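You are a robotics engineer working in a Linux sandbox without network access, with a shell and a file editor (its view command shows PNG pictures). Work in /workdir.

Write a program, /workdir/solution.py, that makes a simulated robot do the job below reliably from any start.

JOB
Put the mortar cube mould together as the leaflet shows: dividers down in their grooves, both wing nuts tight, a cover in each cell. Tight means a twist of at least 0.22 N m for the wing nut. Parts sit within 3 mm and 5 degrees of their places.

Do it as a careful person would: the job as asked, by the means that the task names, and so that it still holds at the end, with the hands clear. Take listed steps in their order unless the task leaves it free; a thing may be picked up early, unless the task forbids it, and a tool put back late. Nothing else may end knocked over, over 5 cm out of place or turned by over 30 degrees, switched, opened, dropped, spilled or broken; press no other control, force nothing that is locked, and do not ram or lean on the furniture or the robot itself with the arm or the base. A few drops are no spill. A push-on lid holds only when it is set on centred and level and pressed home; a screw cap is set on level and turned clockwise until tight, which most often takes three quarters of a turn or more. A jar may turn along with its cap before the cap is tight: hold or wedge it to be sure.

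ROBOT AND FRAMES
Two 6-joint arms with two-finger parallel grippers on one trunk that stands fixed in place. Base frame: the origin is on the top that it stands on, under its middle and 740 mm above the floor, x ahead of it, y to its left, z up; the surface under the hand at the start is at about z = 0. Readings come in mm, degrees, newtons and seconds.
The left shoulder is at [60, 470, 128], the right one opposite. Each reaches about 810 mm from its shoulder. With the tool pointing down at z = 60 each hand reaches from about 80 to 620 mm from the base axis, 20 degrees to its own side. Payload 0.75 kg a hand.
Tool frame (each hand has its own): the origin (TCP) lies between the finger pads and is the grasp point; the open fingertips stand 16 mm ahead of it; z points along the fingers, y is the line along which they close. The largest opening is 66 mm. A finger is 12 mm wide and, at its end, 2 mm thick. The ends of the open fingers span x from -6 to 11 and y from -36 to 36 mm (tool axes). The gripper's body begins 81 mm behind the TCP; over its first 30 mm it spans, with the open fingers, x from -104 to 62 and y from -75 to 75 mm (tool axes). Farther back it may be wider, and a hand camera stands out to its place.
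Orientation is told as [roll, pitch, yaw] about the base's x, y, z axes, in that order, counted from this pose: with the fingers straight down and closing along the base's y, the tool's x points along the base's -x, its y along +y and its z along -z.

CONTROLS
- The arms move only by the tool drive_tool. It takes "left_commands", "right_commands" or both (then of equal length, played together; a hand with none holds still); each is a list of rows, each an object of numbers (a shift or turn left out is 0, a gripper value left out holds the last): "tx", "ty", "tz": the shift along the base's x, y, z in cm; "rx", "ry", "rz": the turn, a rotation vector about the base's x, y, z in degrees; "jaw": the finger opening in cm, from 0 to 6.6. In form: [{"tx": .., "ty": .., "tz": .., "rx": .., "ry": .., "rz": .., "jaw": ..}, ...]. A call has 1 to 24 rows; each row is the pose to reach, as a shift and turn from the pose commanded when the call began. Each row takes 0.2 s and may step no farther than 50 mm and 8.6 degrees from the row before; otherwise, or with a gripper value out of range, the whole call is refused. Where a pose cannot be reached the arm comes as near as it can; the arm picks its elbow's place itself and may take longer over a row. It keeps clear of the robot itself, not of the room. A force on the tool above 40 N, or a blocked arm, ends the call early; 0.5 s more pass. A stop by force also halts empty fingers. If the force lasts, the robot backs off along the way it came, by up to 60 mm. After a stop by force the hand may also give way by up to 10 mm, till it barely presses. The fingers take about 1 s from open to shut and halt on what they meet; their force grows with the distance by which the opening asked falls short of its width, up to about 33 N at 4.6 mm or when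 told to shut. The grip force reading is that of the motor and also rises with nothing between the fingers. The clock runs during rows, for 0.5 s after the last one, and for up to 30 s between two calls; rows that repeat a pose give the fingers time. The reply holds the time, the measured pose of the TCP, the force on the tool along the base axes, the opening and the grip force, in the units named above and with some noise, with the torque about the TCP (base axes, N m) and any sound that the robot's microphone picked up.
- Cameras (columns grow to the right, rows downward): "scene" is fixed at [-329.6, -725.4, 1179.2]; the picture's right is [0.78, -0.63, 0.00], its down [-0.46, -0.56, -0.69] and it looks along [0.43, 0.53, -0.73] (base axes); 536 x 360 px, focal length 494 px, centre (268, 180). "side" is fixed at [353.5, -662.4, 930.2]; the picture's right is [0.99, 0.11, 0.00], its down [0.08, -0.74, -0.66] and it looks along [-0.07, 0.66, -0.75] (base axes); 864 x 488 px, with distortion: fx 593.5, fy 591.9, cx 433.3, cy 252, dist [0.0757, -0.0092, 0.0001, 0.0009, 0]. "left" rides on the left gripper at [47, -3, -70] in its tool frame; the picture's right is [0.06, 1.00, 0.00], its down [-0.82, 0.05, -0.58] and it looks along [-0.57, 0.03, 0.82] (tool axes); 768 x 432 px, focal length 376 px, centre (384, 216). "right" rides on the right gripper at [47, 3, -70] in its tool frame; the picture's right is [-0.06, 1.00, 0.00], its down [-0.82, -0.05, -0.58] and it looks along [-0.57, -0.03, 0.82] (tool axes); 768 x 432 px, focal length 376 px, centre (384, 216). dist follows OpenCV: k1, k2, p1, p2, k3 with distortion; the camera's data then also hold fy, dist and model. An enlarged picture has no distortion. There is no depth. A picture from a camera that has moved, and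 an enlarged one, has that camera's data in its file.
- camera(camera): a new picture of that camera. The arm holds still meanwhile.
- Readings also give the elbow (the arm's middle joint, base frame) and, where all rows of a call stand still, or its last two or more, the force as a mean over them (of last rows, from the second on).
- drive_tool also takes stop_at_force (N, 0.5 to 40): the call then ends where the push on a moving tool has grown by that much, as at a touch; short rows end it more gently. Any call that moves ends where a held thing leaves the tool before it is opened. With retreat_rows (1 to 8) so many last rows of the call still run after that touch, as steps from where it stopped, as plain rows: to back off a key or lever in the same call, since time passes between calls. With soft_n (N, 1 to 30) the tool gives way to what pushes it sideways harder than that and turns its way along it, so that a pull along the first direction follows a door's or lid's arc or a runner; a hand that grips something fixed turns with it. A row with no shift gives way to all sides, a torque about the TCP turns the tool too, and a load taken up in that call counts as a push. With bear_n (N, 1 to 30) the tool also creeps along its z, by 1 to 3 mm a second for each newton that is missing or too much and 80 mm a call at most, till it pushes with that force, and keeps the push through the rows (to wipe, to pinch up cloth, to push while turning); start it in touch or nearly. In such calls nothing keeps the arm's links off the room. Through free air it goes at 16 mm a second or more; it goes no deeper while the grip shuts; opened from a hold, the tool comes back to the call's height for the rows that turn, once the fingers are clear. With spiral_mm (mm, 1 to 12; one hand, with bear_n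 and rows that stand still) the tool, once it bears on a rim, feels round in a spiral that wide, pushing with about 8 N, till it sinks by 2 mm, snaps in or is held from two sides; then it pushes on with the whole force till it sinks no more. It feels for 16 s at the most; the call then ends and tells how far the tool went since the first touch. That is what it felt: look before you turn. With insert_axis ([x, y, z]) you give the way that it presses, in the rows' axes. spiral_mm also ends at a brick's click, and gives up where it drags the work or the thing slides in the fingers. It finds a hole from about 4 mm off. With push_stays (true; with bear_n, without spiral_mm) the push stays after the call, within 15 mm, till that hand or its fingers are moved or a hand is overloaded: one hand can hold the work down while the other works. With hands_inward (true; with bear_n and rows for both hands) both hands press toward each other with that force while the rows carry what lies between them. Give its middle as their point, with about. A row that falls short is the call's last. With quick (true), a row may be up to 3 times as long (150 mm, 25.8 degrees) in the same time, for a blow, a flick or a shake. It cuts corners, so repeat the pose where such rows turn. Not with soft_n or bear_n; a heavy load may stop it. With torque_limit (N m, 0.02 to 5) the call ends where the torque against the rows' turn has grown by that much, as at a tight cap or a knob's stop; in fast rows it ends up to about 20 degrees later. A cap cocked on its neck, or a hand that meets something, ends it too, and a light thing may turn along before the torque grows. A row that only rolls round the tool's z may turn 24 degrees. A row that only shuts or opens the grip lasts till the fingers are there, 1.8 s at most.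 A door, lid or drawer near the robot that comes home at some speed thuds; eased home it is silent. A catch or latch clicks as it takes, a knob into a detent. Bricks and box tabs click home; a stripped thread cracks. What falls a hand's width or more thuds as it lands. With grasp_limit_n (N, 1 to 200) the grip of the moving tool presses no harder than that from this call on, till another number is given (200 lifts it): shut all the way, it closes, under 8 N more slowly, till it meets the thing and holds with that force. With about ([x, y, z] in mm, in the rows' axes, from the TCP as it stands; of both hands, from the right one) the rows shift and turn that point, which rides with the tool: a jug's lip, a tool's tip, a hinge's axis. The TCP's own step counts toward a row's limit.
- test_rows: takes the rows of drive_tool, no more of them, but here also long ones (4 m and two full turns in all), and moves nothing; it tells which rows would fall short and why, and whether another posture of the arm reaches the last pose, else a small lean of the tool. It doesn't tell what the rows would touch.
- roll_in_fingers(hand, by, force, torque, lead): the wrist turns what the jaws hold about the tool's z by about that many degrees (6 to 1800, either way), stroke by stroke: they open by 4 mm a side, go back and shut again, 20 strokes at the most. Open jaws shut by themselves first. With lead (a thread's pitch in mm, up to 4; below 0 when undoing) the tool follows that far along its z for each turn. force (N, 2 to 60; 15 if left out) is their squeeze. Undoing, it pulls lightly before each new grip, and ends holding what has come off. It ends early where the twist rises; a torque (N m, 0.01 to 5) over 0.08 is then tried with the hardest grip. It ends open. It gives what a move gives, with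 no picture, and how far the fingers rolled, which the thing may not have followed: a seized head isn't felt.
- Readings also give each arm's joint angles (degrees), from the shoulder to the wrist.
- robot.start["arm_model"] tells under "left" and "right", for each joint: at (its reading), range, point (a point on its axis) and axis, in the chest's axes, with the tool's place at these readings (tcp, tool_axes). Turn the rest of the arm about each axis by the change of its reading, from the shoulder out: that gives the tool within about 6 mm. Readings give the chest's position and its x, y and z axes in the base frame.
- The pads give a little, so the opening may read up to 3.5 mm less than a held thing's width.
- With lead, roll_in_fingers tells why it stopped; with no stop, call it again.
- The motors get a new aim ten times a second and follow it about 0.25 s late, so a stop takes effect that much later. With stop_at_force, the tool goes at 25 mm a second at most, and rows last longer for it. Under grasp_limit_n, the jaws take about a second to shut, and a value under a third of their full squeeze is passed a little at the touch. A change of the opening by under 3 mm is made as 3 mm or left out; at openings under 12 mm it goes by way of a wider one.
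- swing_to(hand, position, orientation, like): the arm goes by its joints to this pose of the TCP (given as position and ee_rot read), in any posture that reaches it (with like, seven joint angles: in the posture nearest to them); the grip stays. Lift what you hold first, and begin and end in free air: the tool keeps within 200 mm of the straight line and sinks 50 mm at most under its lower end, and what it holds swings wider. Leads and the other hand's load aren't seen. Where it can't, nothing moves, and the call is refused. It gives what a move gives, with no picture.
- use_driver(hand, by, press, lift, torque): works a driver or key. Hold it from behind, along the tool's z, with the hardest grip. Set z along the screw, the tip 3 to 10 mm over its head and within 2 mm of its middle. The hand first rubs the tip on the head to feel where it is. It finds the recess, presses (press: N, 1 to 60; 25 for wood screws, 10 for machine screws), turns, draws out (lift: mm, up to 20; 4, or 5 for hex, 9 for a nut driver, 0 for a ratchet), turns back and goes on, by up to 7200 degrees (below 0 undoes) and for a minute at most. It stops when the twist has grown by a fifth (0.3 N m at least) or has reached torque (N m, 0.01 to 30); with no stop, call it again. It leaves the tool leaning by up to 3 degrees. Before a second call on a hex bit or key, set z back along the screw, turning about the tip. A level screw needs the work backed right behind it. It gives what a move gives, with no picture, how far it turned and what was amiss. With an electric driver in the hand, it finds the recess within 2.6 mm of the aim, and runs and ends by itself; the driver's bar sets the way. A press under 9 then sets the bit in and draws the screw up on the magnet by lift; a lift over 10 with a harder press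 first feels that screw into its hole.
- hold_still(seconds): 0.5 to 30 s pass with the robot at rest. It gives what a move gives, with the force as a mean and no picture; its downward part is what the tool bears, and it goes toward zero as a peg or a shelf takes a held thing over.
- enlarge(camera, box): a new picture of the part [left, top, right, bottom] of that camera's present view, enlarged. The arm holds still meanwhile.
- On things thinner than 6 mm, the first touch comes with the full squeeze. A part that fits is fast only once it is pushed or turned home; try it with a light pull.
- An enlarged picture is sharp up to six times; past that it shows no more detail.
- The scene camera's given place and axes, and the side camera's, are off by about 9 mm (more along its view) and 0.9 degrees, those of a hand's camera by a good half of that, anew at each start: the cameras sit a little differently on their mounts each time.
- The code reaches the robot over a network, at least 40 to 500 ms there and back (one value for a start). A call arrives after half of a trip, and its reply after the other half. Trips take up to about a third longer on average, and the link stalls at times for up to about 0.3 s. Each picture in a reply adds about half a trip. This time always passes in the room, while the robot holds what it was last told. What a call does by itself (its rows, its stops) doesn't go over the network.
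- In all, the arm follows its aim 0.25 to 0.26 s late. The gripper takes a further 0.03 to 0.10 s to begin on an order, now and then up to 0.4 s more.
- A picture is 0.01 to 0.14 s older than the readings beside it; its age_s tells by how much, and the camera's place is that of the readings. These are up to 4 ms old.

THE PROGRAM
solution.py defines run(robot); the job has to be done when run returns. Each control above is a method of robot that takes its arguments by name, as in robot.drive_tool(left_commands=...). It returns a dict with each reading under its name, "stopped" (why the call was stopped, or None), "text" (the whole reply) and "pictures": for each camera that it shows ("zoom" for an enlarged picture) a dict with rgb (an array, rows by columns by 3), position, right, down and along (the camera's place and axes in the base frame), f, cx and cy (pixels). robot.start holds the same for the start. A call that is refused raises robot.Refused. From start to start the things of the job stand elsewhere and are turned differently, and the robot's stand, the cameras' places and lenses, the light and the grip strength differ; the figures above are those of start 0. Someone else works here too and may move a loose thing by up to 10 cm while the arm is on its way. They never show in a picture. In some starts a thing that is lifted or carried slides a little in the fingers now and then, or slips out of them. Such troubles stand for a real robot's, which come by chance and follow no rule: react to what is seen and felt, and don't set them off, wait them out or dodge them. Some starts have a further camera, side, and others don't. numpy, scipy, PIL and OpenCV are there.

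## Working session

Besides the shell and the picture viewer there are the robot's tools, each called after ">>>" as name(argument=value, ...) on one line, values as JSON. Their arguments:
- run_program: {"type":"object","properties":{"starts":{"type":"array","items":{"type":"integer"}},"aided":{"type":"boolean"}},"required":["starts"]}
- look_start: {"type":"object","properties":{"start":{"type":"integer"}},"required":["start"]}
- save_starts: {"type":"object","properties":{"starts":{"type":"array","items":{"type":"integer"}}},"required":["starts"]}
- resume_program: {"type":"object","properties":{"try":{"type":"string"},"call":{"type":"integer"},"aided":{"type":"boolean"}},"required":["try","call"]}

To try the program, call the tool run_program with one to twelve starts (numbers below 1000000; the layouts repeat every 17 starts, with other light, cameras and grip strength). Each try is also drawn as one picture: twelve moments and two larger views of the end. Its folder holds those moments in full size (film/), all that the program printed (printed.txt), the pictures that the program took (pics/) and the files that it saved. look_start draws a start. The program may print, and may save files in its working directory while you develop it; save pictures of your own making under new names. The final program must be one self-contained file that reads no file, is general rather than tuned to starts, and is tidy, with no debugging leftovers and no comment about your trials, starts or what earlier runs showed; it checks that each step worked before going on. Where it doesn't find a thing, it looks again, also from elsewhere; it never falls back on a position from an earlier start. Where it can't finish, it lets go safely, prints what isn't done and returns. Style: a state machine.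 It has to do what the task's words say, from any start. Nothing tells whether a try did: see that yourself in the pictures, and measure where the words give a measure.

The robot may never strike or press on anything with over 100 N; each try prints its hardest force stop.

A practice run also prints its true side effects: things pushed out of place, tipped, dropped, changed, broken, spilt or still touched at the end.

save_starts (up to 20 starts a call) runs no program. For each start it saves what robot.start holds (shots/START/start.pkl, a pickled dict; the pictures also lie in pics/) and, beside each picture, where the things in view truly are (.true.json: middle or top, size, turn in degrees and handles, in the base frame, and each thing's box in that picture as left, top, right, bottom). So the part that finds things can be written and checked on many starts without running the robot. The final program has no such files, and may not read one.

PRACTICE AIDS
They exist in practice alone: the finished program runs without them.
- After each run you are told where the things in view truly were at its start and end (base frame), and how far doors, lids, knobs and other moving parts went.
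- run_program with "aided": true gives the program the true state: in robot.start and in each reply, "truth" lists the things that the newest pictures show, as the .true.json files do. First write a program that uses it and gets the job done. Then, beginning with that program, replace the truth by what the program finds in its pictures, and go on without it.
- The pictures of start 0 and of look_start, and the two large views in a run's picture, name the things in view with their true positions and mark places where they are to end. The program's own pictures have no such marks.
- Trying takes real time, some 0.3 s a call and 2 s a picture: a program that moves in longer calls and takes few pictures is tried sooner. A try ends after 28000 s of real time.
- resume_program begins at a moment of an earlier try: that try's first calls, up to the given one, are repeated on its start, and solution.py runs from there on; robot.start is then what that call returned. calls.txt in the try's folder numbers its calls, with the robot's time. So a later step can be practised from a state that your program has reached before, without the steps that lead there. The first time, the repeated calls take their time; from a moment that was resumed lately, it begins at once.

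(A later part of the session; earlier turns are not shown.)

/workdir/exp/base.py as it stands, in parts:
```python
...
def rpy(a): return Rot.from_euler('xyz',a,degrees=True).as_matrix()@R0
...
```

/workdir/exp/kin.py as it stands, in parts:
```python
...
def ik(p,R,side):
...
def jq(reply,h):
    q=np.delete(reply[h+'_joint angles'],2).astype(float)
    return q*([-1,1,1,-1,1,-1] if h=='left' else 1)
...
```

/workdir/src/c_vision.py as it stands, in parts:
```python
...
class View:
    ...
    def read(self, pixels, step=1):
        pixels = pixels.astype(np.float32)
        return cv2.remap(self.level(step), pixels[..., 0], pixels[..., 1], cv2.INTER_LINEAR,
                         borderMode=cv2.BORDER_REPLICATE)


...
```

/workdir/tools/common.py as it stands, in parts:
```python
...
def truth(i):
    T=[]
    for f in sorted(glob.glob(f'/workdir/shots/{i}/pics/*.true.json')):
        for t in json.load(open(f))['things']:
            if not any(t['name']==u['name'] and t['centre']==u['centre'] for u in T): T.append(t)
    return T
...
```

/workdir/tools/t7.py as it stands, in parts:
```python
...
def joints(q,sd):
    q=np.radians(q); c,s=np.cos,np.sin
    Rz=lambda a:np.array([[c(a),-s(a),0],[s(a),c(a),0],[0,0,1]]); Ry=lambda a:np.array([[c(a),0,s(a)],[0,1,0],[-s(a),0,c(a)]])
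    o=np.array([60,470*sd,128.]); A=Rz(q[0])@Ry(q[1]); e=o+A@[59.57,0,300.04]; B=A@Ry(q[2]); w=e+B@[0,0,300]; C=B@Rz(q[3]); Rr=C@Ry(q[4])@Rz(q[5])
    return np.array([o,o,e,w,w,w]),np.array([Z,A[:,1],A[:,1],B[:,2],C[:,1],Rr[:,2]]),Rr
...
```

>>> run_program(starts=[2])

```text
start 2: the program ran to its end; ended at 2164 s after 200 calls; force stops 0; side effects: none; picture: runs/009_start2/film.png
truly, at the start (base frame, mm): mould plate middle [345.0, 42.0, 49.0], turned 88.0 degrees; mould wall middle [493.0, 240.0, 25.0], turned -100.0 degrees; mould wall middle [475.0, -25.0, 25.0], turned 87.0 degrees; divider middle [231.0, 402.0, 31.0], turned -71.0 degrees; divider middle [243.0, 368.0, 31.0], turned -71.0 degrees; divider middle [255.0, 334.0, 31.0], turned -71.0 degrees; divider middle [267.0, 300.0, 31.0], turned -71.0 degrees; filling collar middle [391.0, -209.0, 10.0], turned 169.0 degrees; spacer middle [230.0, 215.0, 10.0], turned 120.0 degrees; spacer middle [186.0, -112.0, 10.0], turned -54.0 degrees; cell cover middle [403.0, 310.0, 20.0], turned 8.0 degrees; cell cover middle [269.0, 485.0, 20.0], turned -111.0 degrees; cell cover middle [448.0, 521.0, 20.0], turned -17.0 degrees; wing nut middle [242.0, -32.0, 9.0], turned -150.0 degrees; wing nut middle [189.0, 114.0, 9.0], turned 159.0 degrees; pier brick middle [438.0, -359.0, 17.0], turned 93.0 degrees
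truly, at the end (base frame, mm): mould plate middle [345.0, 42.0, 49.0], turned 88.0 degrees; mould wall middle [493.0, 240.0, 25.0], turned -100.0 degrees; mould wall middle [475.0, -25.0, 25.0], turned 87.0 degrees; divider middle [231.0, 402.0, 31.0], turned -71.0 degrees; divider middle [243.0, 368.0, 31.0], turned -71.0 degrees; divider middle [255.0, 334.0, 31.0], turned -71.0 degrees; divider middle [267.0, 300.0, 31.0], turned -71.0 degrees; filling collar middle [391.0, -209.0, 10.0], turned 169.0 degrees; spacer middle [230.0, 215.0, 10.0], turned 120.0 degrees; spacer middle [186.0, -112.0, 10.0], turned -54.0 degrees; cell cover middle [403.0, 310.0, 20.0], turned 8.0 degrees; cell cover middle [269.0, 485.0, 20.0], turned -111.0 degrees; cell cover middle [448.0, 521.0, 20.0], turned -17.0 degrees; wing nut middle [242.0, -32.0, 9.0], turned -150.0 degrees; wing nut middle [189.0, 114.0, 9.0], turned 159.0 degrees; slotted block middle [249.0, 351.0, 8.0], turned -71.0 degrees
```

```bash
cd /workdir/tools; cat > t8.py <<'E'
exec(open('t7.py').read().split("L=pickle")[0])
L=pickle.load(open('/workdir/runs/009_start2/log.pkl','rb'))
c=np.zeros(6); g=lambda r:np.r_[r['left_position'],r['left_ee_rot']]
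for l in L[3:]:
    c=c+l[1]; r=l[2]
    print(l[0].ljust(3),c[[1,4,5]],np.round(g(r)-g(L[3][2]),1),np.round(jq(r,'left')-jq(L[3][2],'left'),1),np.round(g(l[3])-g(L[3][2]),1)[[1,4,5]])
E
python t8.py | tr -s ' '
```

```text
pre [0. 0. 0.] [0. 0. 0. 0. 0. 0.] [0. 0. 0. 0. 0. 0.] [-0.1 0. 0. ]
y [0.25 0. 0. ] [ 0. 0. 0.1 -0.1 0. 0. ] [0. 0. 0. 0. 0. 0.] [0. 0. 0.]
y [0.5 0. 0. ] [ 0. 0. 0.2 -0.1 0. 0. ] [0. 0. 0. 0. 0. 0.] [0. 0. 0.]
y [0.75 0. 0. ] [ 0. 0. 0.2 -0.1 -0.1 0. ] [0. 0. 0. 0. 0. 0.] [0. 0. 0.]
y [1. 0. 0.] [ 0.5 0.4 0.4 -0.1 -0.1 0.1] [ 0.1 0. -0.1 0. 0.1 0. ] [ 0. -0.1 0. ]
y [1.25 0. 0. ] [ 0.5 0.5 0.4 -0.1 -0.1 0.1] [ 0.2 0. -0.1 0. 0.1 0. ] [ 0.4 -0.1 0.1]
y [1.5 0. 0. ] [ 0.6 0.6 0.4 -0.1 -0.1 0.1] [ 0.2 0. -0.1 0. 0.1 0. ] [ 0.5 -0.1 0.1]
y [1.75 0. 0. ] [ 0.6 0.6 0.4 -0.1 -0.1 0.1] [ 0.2 0. -0.1 0. 0.1 0. ] [ 0.6 -0.1 0.1]
y [2. 0. 0.] [0.1 1. 0.1 0. 0. 0.1] [ 0.2 -0.1 0.1 0. 0.1 0.1] [ 0.6 -0.1 0.1]
y [2.25 0. 0. ] [0.3 1.4 0.2 0. 0. 0.1] [ 0.3 -0.1 0.1 0. 0.1 0.2] [1. 0. 0.1]
y [2.5 0. 0. ] [ 0.2 1.4 0.2 -0.1 0. 0.1] [ 0.3 -0.1 0.1 0. 0.1 0.2] [1.4 0. 0.1]
y [2.75 0. 0. ] [ 0.2 1.4 0.3 -0.1 0. 0.1] [ 0.3 -0.1 0.1 0. 0.1 0.2] [1.4 0. 0.1]
y [3. 0. 0.] [ 0.2 1.4 0.3 -0.1 0. 0.1] [ 0.3 -0.1 0.1 0. 0.1 0.2] [1.4 0. 0.1]
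y [3.25 0. 0. ] [ 0.2 1.4 0.3 -0.1 -0.1 0. ] [ 0.3 -0.1 0.1 0. 0.1 0.2] [1.4 0. 0.1]
y [3.5 0. 0. ] [ 0.3 2. 0.4 -0.1 -0.1 0.1] [ 0.4 -0.1 0.1 0. 0.1 0.3] [ 1.4 -0.1 0. ]
y [3.75 0. 0. ] [ 0.4 2.1 0.4 -0.1 -0.1 0.1] [ 0.5 -0.1 0.1 0. 0.1 0.3] [ 2. -0.1 0.1]
y [4. 0. 0.] [ 0.5 2.2 0.4 -0.1 -0.1 0.1] [ 0.5 -0.1 0.1 0. 0.1 0.3] [ 2.1 -0.1 0.1]
y [4.25 0. 0. ] [-0.3 2.7 -0.1 0. 0. 0.1] [ 0.5 -0.2 0.2 0. 0.1 0.3] [ 2.2 -0.1 0.1]
y [4.5 0. 0. ] [ 0.1 3.2 0. -0.1 0. 0.1] [ 0.7 -0.2 0.2 0. 0.1 0.5] [2.7 0. 0. ]
y [4.75 0. 0. ] [ 0.4 3.3 0.1 -0.1 0. 0.1] [ 0.7 -0.2 0.2 0. 0. 0.5] [3.2 0. 0.1]
y [5. 0. 0.] [ 0.4 3.3 0.1 -0.1 0. 0.1] [ 0.7 -0.2 0.2 0. 0. 0.5] [3.3 0. 0.1]
y [5.25 0. 0. ] [ 0.4 3.3 0.1 -0.1 -0.1 0.1] [ 0.7 -0.2 0.2 0. 0. 0.6] [3.3 0. 0.1]
y [5.5 0. 0. ] [ 0.4 3.3 0.1 -0.1 -0.1 0.1] [ 0.7 -0.2 0.2 0. 0. 0.6] [ 3.3 -0.1 0.1]
y [5.75 0. 0. ] [-0.2 3.8 -0.3 0. 0. 0.1] [ 0.7 -0.3 0.4 0. 0.1 0.6] [3.3 0. 0.1]
y [6. 0. 0.] [-0.4 3.9 -0.1 0. 0. 0.1] [ 0.7 -0.3 0.4 0. 0.1 0.6] [3.8 0. 0.1]
y- [5.75 0. 0. ] [-0.4 3.9 0. -0.1 0. 0. ] [ 0.7 -0.4 0.4 0. 0.1 0.6] [3.9 0. 0.1]
y- [5.5 0. 0. ] [-0.4 3.9 0.1 -0.1 0. 0. ] [ 0.7 -0.4 0.4 0. 0.1 0.6] [3.9 0. 0. ]
y- [5.25 0. 0. ] [ 0. 3.2 0.6 -0.1 -0.1 0. ] [ 0.7 -0.3 0.2 0. 0.1 0.6] [3.9 0. 0. ]
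y- [5. 0. 0.] [ 0. 3.1 0.5 -0.1 -0.1 0. ] [ 0.6 -0.3 0.2 0. 0.1 0.6] [ 3.2 -0.1 0. ]
y- [4.75 0. 0. ] [ 0.1 3.1 0.4 -0.1 -0.1 0. ] [ 0.6 -0.3 0.2 0. 0.1 0.6] [ 3.1 -0.1 0. ]
y- [4.5 0. 0. ] [ 0.1 3. 0.3 -0.1 -0.1 0. ] [ 0.6 -0.3 0.2 0. 0.1 0.6] [ 3.1 -0.1 0. ]
y- [4.25 0. 0. ] [ 0.1 3. 0.3 -0.1 -0.1 0. ] [ 0.6 -0.3 0.2 0. 0.1 0.6] [ 3. -0.1 0. ]
y- [4. 0. 0.] [ 0.1 3. 0.3 -0.1 -0.1 0. ] [ 0.6 -0.3 0.2 0. 0.1 0.6] [ 3. -0.1 0. ]
y- [3.75 0. 0. ] [ 0.1 3. 0.2 -0.1 -0.1 0. ] [ 0.6 -0.3 0.2 0. 0.1 0.6] [ 3. -0.1 0. ]
y- [3.5 0. 0. ] [ 0.8 2.6 0.7 -0.1 -0.1 -0.1] [ 0.6 -0.2 0.1 0. 0.1 0.6] [ 3. -0.1 0. ]
y- [3.25 0. 0. ] [ 0.8 2.4 0.6 -0.1 -0.1 -0.1] [ 0.6 -0.2 0. 0. 0.1 0.6] [ 2.6 -0.1 -0.1]
y- [3. 0. 0.] [ 0.4 1.8 0.6 -0.1 -0.1 -0.1] [ 0.4 -0.2 0.1 0. 0.1 0.5] [ 2.4 -0.1 0. ]
y- [2.75 0. 0. ] [ 0.3 1.7 0.7 -0.1 0. -0.1] [ 0.4 -0.2 0.1 0. 0.2 0.4] [ 1.8 -0.1 -0.1]
y- [2.5 0. 0. ] [ 0.2 1.7 0.7 -0.1 0. -0.1] [ 0.3 -0.2 0.1 0. 0.2 0.4] [ 1.7 0. -0.1]
y- [2.25 0. 0. ] [ 0.2 1.7 0.7 -0.1 0. -0.1] [ 0.3 -0.2 0.1 0. 0.2 0.4] [ 1.7 0. -0.1]
y- [2. 0. 0.] [ 0.2 1.7 0.7 -0.1 -0.1 -0.1] [ 0.3 -0.2 0.1 0. 0.2 0.4] [ 1.7 0. -0.1]
rz [2. 0. 0.1] [ 0.2 1.7 0.7 -0.1 -0.1 -0.1] [ 0.3 -0.2 0.1 0. 0.2 0.4] [ 1.7 -0.1 -0.1]
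rz [2. 0. 0.2] [ 0.2 1.7 0.7 -0.1 -0.1 -0.1] [ 0.3 -0.2 0.1 0. 0.2 0.4] [ 1.7 -0.1 -0.1]
rz [2. 0. 0.3] [ 0.2 1.7 0.7 -0.1 -0.1 -0.1] [ 0.3 -0.2 0.1 0. 0.2 0.3] [ 1.7 -0.1 -0.1]
rz [2. 0. 0.4] [0.1 1.8 0.5 0. 0.1 0.3] [ 0.4 -0.1 0. -0.1 0.3 0.1] [ 1.7 -0.1 0.2]
rz [2. 0. 0.5] [0.1 1.8 0.3 0. 0.2 0.3] [ 0.4 -0.1 0. -0.1 0.3 0. ] [1.8 0.1 0.3]
rz [2. 0. 0.6] [0.1 1.7 0.1 0. 0.2 0.4] [ 0.4 0. 0. -0.1 0.3 0. ] [1.8 0.2 0.3]
rz [2. 0. 0.7] [ 0.3 1.1 0.8 -0.1 0.2 0.3] [ 0.4 0. -0.2 -0.1 0.3 0. ] [1.7 0.2 0.4]
rz [2. 0. 0.8] [ 0.3 1. 0.7 -0.1 0.2 0.3] [ 0.3 0.1 -0.2 -0.1 0.4 0. ] [1.1 0.2 0.3]
rz [2. 0. 0.9] [ 0.2 1.1 -0.6 0. 0. 0.7] [ 0.2 0. 0.2 0. 0. -0.6] [1. 0.2 0.5]
rz [2. 0. 1.] [ 0.2 1. -0.1 0. -0.1 0.7] [ 0.2 -0.1 0.1 0.1 0. -0.6] [1.1 0. 0.7]
rz [2. 0. 1.1] [ 0.2 1.1 0.1 0. -0.1 0.7] [ 0.2 -0.1 0.1 0.1 0. -0.6] [ 1. -0.1 0.7]
rz [2. 0. 1.2] [0.1 1.1 0.7 0. 0. 1. ] [ 0.2 0. -0.1 0. 0.2 -0.8] [ 1.1 -0.1 0.9]
rz [2. 0. 1.3] [0. 1.1 0.6 0. 0.1 1.1] [ 0.2 0. -0.1 0. 0.3 -0.9] [1.1 0. 1. ]
rz [2. 0. 1.4] [0. 1.1 0.4 0. 0.2 1.1] [ 0.2 0. -0.1 0. 0.3 -0.9] [1.1 0.1 1.1]
rz [2. 0. 1.5] [0. 1.1 0.4 0. 0.2 1.1] [ 0.2 0. -0.1 0. 0.3 -0.9] [1.1 0.2 1.1]
rz [2. 0. 1.6] [0. 1.1 0.3 0. 0.2 1.1] [ 0.2 0.1 -0.1 0. 0.3 -0.9] [1.1 0.2 1.1]
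rz [2. 0. 1.7] [0. 1.1 0.3 0. 0.2 1.1] [ 0.2 0.1 -0.1 0. 0.3 -0.9] [1.1 0.2 1.1]
rz [2. 0. 1.8] [-0.3 0.9 -0.2 -0.2 0.2 1.4] [ 0.4 0. 0. -0.2 0.2 -1. ] [0.7 0.3 1.2]
rz [2. 0. 1.9] [-0.2 1. -0.1 -0.2 0.2 1.5] [ 0.4 0. 0. -0.3 0.2 -1.1] [0.9 0.2 1.4]
rz [2. 0. 2.] [-0.3 0.8 0.3 0.1 0.1 1.9] [ 0.2 0. -0.1 0. 0.3 -1.8] [1.2 0.1 2. ]
rz- [2. 0. 1.9] [-0.4 0.8 0.2 0.1 0.2 1.9] [ 0.1 0. -0.1 0. 0.4 -1.8] [0.8 0.1 1.9]
rz- [2. 0. 1.8] [-0.4 0.8 0.2 0.1 0.2 1.9] [ 0.1 0. -0.1 0.1 0.4 -1.8] [0.8 0.2 1.9]
rz- [2. 0. 1.7] [ 0.5 1.3 0.7 -0.1 0.1 1.4] [ 0.4 0. -0.1 -0.1 0.3 -1.1] [1.3 0.2 1.4]
rz- [2. 0. 1.6] [ 0.6 1.2 0.7 -0.2 0.1 1.4] [ 0.4 0. -0.1 -0.2 0.2 -1.1] [1.3 0.1 1.4]
rz- [2. 0. 1.5] [ 0.6 1.1 0.6 -0.2 0.1 1.4] [ 0.4 0. -0.1 -0.2 0.2 -1.1] [1.2 0.1 1.4]
rz- [2. 0. 1.4] [ 0.6 1.1 0.6 -0.2 0.1 1.4] [ 0.4 0.1 -0.1 -0.2 0.2 -1.1] [1.1 0.1 1.4]
rz- [2. 0. 1.3] [ 0.6 1.1 0.6 -0.2 0.1 1.4] [ 0.4 0.1 -0.1 -0.2 0.2 -1.1] [1.1 0.1 1.4]
rz- [2. 0. 1.2] [ 0.6 1. 0.6 -0.2 0.1 1.4] [ 0.4 0.1 -0.1 -0.2 0.2 -1.1] [1.1 0.1 1.4]
rz- [2. 0. 1.1] [0.5 1. 0.7 0.1 0.1 1.1] [ 0.2 0.1 -0.2 0.1 0.3 -1. ] [1.3 0. 1.3]
rz- [2. 0. 1.] [0.4 1. 0.7 0.1 0.1 1.1] [ 0.1 0.1 -0.2 0.1 0.4 -1. ] [1. 0.1 1.1]
rz- [2. 0. 0.9] [0.4 1.1 0.7 0.2 0.1 1. ] [ 0.1 0.1 -0.2 0.1 0.4 -1. ] [1. 0.1 1.1]
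rz- [2. 0. 0.8] [0.4 1.1 0.7 0.2 0.1 1. ] [ 0.1 0.1 -0.2 0.1 0.4 -1. ] [1.1 0.1 1. ]
rz- [2. 0. 0.7] [ 0.2 1.1 -0.4 0. 0.2 0.6] [ 0.3 0.1 0. -0.1 0.1 -0.4] [0.5 0.1 0.5]
rz- [2. 0. 0.6] [ 0.3 1.1 -0.4 -0.1 0.1 0.6] [ 0.3 0. 0.1 -0.1 0.1 -0.4] [1.1 0.2 0.6]
rz- [2. 0. 0.5] [ 0.3 1.1 -0.3 -0.1 0.1 0.6] [ 0.3 0. 0.1 -0.1 0.1 -0.4] [1.1 0.1 0.6]
rz- [2. 0. 0.4] [ 0.3 1.1 -0.3 -0.1 0.1 0.6] [ 0.3 0. 0.1 -0.1 0. -0.3] [1.1 0.1 0.6]
ry [2. 0.1 0.4] [ 0.3 1.1 -0.2 -0.1 0.1 0.6] [ 0.3 0. 0.1 -0.1 0. -0.3] [1.1 0.1 0.6]
ry [2. 0.2 0.4] [ 0.3 1.1 -0.2 -0.1 0.1 0.6] [ 0.3 0. 0.1 -0.1 0. -0.3] [1.1 0.1 0.6]
ry [2. 0.3 0.4] [ 0.3 1.5 0.5 -0.1 0.2 0.2] [ 0.5 0.1 -0.1 -0.2 0.3 0.3] [1.5 0.1 0.1]
ry [2. 0.4 0.4] [ 0.2 1.5 0.4 -0.1 0.3 0.2] [ 0.5 0.1 -0.1 -0.2 0.4 0.3] [1.5 0.3 0.2]
ry [2. 0.5 0.4] [ 0.1 1.6 1.2 -0.1 0.5 0.3] [ 0.5 0.2 -0.3 -0.3 0.7 0.3] [1.6 0.4 0.2]
ry [2. 0.6 0.4] [ 0.1 1.6 1.1 -0.1 0.6 0.3] [ 0.6 0.2 -0.4 -0.3 0.7 0.3] [1.6 0.5 0.3]
ry [2. 0.7 0.4] [ 0. 1.5 1. -0.1 0.6 0.3] [ 0.6 0.2 -0.4 -0.3 0.8 0.3] [1.6 0.6 0.3]
ry [2. 0.8 0.4] [ 0. 1.6 0.8 -0.1 0.8 0.3] [ 0.6 0.3 -0.4 -0.4 0.9 0.3] [1.5 0.6 0.3]
ry [2. 0.9 0.4] [-0.1 1.5 0.5 -0.1 0.9 0.3] [ 0.6 0.4 -0.4 -0.4 0.9 0.3] [1.6 0.8 0.3]
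ry [2. 1. 0.4] [ 0.3 1.1 0.9 -0.1 0.9 0.3] [ 0.6 0.4 -0.6 -0.4 1. 0.3] [1.5 0.9 0.3]
ry [2. 1.1 0.4] [ 0.2 1.2 0.8 -0.1 1. 0.4] [ 0.6 0.5 -0.6 -0.5 1.1 0.3] [1.1 0.9 0.3]
ry [2. 1.2 0.4] [ 0.2 1.1 0.6 -0.1 1.1 0.4] [ 0.7 0.6 -0.6 -0.5 1.1 0.3] [1.2 1. 0.4]
ry [2. 1.3 0.4] [ 0.2 1.1 0.5 -0.1 1.3 0.4] [ 0.7 0.7 -0.7 -0.6 1.2 0.3] [1.1 1.1 0.4]
ry [2. 1.4 0.4] [ 0.2 1. 0.2 -0.1 1.3 0.4] [ 0.7 0.7 -0.7 -0.6 1.2 0.3] [1.1 1.3 0.4]
ry [2. 1.5 0.4] [ 0.2 1. 0.5 -0.1 1.4 0.4] [ 0.7 0.8 -0.8 -0.7 1.3 0.3] [1. 1.4 0.4]
ry [2. 1.6 0.4] [ 0.2 0.9 0.3 -0.1 1.5 0.5] [ 0.7 0.9 -0.9 -0.7 1.4 0.3] [0.9 1.4 0.4]
ry [2. 1.7 0.4] [ 0.3 0.7 0.8 -0.1 1.6 0.5] [ 0.7 0.9 -1. -0.8 1.6 0.3] [0.9 1.5 0.5]
ry [2. 1.8 0.4] [ 0.2 0.6 0.7 -0.1 1.7 0.5] [ 0.7 0.9 -1. -0.8 1.6 0.3] [0.7 1.6 0.5]
ry [2. 1.9 0.4] [ 0.3 0.5 0.6 -0.2 1.8 0.5] [ 0.8 1. -1.1 -0.9 1.7 0.3] [0.6 1.7 0.5]
ry [2. 2. 0.4] [ 0.2 0.4 0.3 -0.2 1.9 0.5] [ 0.8 1.1 -1.1 -0.9 1.7 0.3] [0.5 1.8 0.5]
```

```bash
cd /workdir
cd tools; cat > t8.py <<'E'
exec(open('t7.py').read().split("L=pickle")[0])
for f in (2,5):
  L=pickle.load(open('/workdir/runs/007_start%d/log.pkl'%f,'rb'))
  for h,sd in (('left',1),('right',-1)):
    for name in('far','near'):
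        R=[l for l in L if l['tag']==name+' stair']
        E=np.array([ik(np.array(l['r'][h+'_position']),rpy(l['r'][h+'_ee_rot']),sd)-l['q'][h] for l in R])
        def tau(l):
            r=l['r']; O,A,Rr=joints(jq(r,h),sd); return np.cross(A,O[3]-O)@np.array(r[h+"_force"])/1000+A@r[h+"_torque"]
        T=np.array([tau(l) for l in R])
        up=np.r_[13:18,69:72]; dn=np.r_[40:54]
        print(f,h,name,'band',np.abs(E[dn].mean(0)-E[up].mean(0))/2,'centre',(E[dn].mean(0)+E[up].mean(0))/2,'fric',np.abs(T[dn].mean(0)-T[up].mean(0))/2,R[0]['q'][h].round(0))
for i in range(17):
    s=''
    for t in truth(i):
        k={'mould plate':'P','mould wall':'W','filling collar':'C','spacer':'s','wing nut':'n','cell cover':'v','divider':'d'}.get(t['name'])
        if k=='d' and ' d' in s: continue
        if k: s+=' %s(%d,%d%s)'%(k,*t['centre'][:2],',%d'%t['yaw'] if k in 'PWCnd' else '')
    print(i,s)
E
python t8.py | tr -s ' '
```

```text
2 left far band [0.1 1.16 0.46 0.25 0.25 0.21] centre [ 0.18 0.84 0.58 -0.5 -0.21 0.21] fric [0.31 2.53 0.92 0.09 0.16 0.04] [-46. 27. 65. 0. 88. 14.]
2 left near band [0.16 0.87 0.47 0.13 0.26 0.18] centre [ 0.45 0.24 0.2 -0.61 0.24 0.53] fric [0.26 1.86 1.78 0.09 0.36 0.05] [-44. -9. 113. 0. 76. 16.]
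2 right far band [0.07 1.13 0.43 0.23 0.33 0.14] centre [-0.1 0.69 0.52 0.21 -0.39 -0.2 ] fric [0.26 2.52 0.87 0.08 0.28 0.03] [ 46. 27. 65. 0. 88. -14.]
2 right near band [0.14 0.8 0.36 0.14 0.25 0.14] centre [-0.12 0.07 0.06 0.2 0.14 -0.11] fric [0.2 1.72 1.34 0.08 0.38 0.04] [ 44. -9. 113. 0. 76. -16.]
5 left far band [0.14 1.12 0.46 0.18 0.22 0.2 ] centre [ 0.1 0.65 0.84 -0.36 -0.45 0.05] fric [0.32 2.41 1.17 0.06 0.17 0.03] [-46. 27. 65. 0. 88. 14.]
5 left near band [0.13 0.74 0.43 0.13 0.19 0.19] centre [ 0.23 -0.02 0.4 -0.38 -0. 0.3 ] fric [0.18 1.66 1.85 0.06 0.28 0.04] [-44. -9. 113. 0. 76. 16.]
5 right far band [0.09 1.12 0.37 0.21 0.21 0.18] centre [-0.1 0.7 0.54 0.23 -0.42 -0.15] fric [0.17 2.43 0.82 0.07 0.12 0.02] [ 46. 27. 65. 0. 88. -14.]
5 right near band [0.08 0.88 0.39 0.21 0.13 0.11] centre [-0.14 -0.02 0.15 0.25 0.03 -0.23] fric [0.19 1.76 1.35 0.08 0.21 0.04] [ 44. -9. 113. 0. 76. -16.]
0 P(352,115,-90) W(521,466,-107) W(478,70,98) d(217,392,-107) C(284,-204,-9) s(266,-26) s(472,-130) v(217,177) v(298,357) v(387,325) n(151,59,-149) n(416,-89,-52)
1 P(369,120,-86) W(531,373,4) W(511,-5,92) d(370,424,-101) C(392,-194,3) s(376,-92) s(268,-266) v(359,523) v(209,281) v(467,533) n(254,-29,92) n(252,167,74)
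2 P(345,42,88) W(493,240,-100) W(475,-25,87) d(231,402,-71) C(391,-209,169) s(230,215) s(186,-112) v(403,310) v(269,485) v(448,521) n(242,-32,-150) n(189,114,159)
3 P(321,56,-87) W(447,219,100) W(465,-202,105) d(291,356,-79) C(239,-283,12) s(116,-14) s(448,9) v(113,163) v(430,436) v(574,367) n(466,61,47) n(451,-51,-85)
4 P(352,124,-94) W(457,232,96) W(477,-16,78) d(285,439,-107) C(407,-195,9) s(225,178) s(132,-141) v(589,396) v(85,191) v(464,473) n(336,-78,-112) n(205,-16,116)
5 P(350,113,-88) W(476,132,74) W(189,149,98) d(269,404,-94) C(377,-190,0) s(65,225) s(256,-289) v(365,359) v(333,531) v(492,368) n(111,33,-1) n(180,-32,-66)
6 P(333,138,-82) W(435,120,-93) W(499,3,100) d(307,457,-89) C(366,-220,-165) s(127,29) s(400,-81) v(314,528) v(524,395) v(110,251) n(212,80,-55) n(272,-60,21)
7 P(349,77,-91) W(482,240,-84) W(436,21,92) d(297,420,-68) C(341,-190,4) s(258,12) s(279,-287) v(451,507) v(420,329) v(220,224) n(478,-38,-87) n(194,35,-4)
8 P(263,241,-170) W(502,276,-84) W(404,39,177) d(244,481,-109) C(179,-147,-154) s(178,111) s(508,-91) v(366,541) v(632,453) v(356,433) n(142,17,149) n(366,-76,139)
9 P(358,43,-91) W(390,430,-107) W(476,-33,72) d(284,482,-88) C(335,-202,0) s(257,35) s(156,-131) v(148,191) v(62,270) v(315,265) n(234,-89,-16) n(423,-280,-31)
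10 P(212,165,173) W(449,276,-82) W(480,-36,71) d(310,391,-101) C(230,10,-167) s(411,126) s(362,-243) v(408,485) v(283,468) v(508,465) n(217,-146,84) n(298,-265,147)
11 P(324,127,-91) W(496,126,-87) W(319,-285,4) d(271,463,-117) C(365,-198,4) s(421,183) s(149,-2) v(598,472) v(402,325) v(200,271) n(176,144,-39) n(208,-24,55)
12 P(352,65,-90) W(229,156,96) W(446,-80,96) d(130,305,-85) C(543,-294,2) s(298,-124) s(162,-90) v(320,489) v(328,300) v(460,295) n(468,145,-36) n(505,-206,103)
13 P(360,67,-93) W(474,210,-91) W(494,-75,84) d(396,372,-124) C(296,-276,15) s(138,89) s(256,-29) v(144,164) v(228,206) v(210,291) n(371,-155,114) n(221,119,-104)
14 P(213,44,1) W(447,239,-95) W(468,-4,-90) d(344,286,-112) C(289,-236,11) s(144,202) s(397,-35) v(243,447) v(416,573) v(419,414) n(225,-53,-2) n(493,221,-94)
15 P(359,66,-88) W(486,204,-80) W(453,-59,91) d(324,372,-61) C(353,-240,5) s(226,-30) s(502,-125) v(276,460) v(221,364) v(408,498) n(131,-122,-145) n(196,-117,-138)
16 P(308,121,-95) W(133,233,-112) W(488,-25,102) d(283,419,-94) C(447,-240,11) s(499,162) s(170,-77) v(380,342) v(615,441) v(406,456) n(412,-41,-109) n(170,29,43)
```

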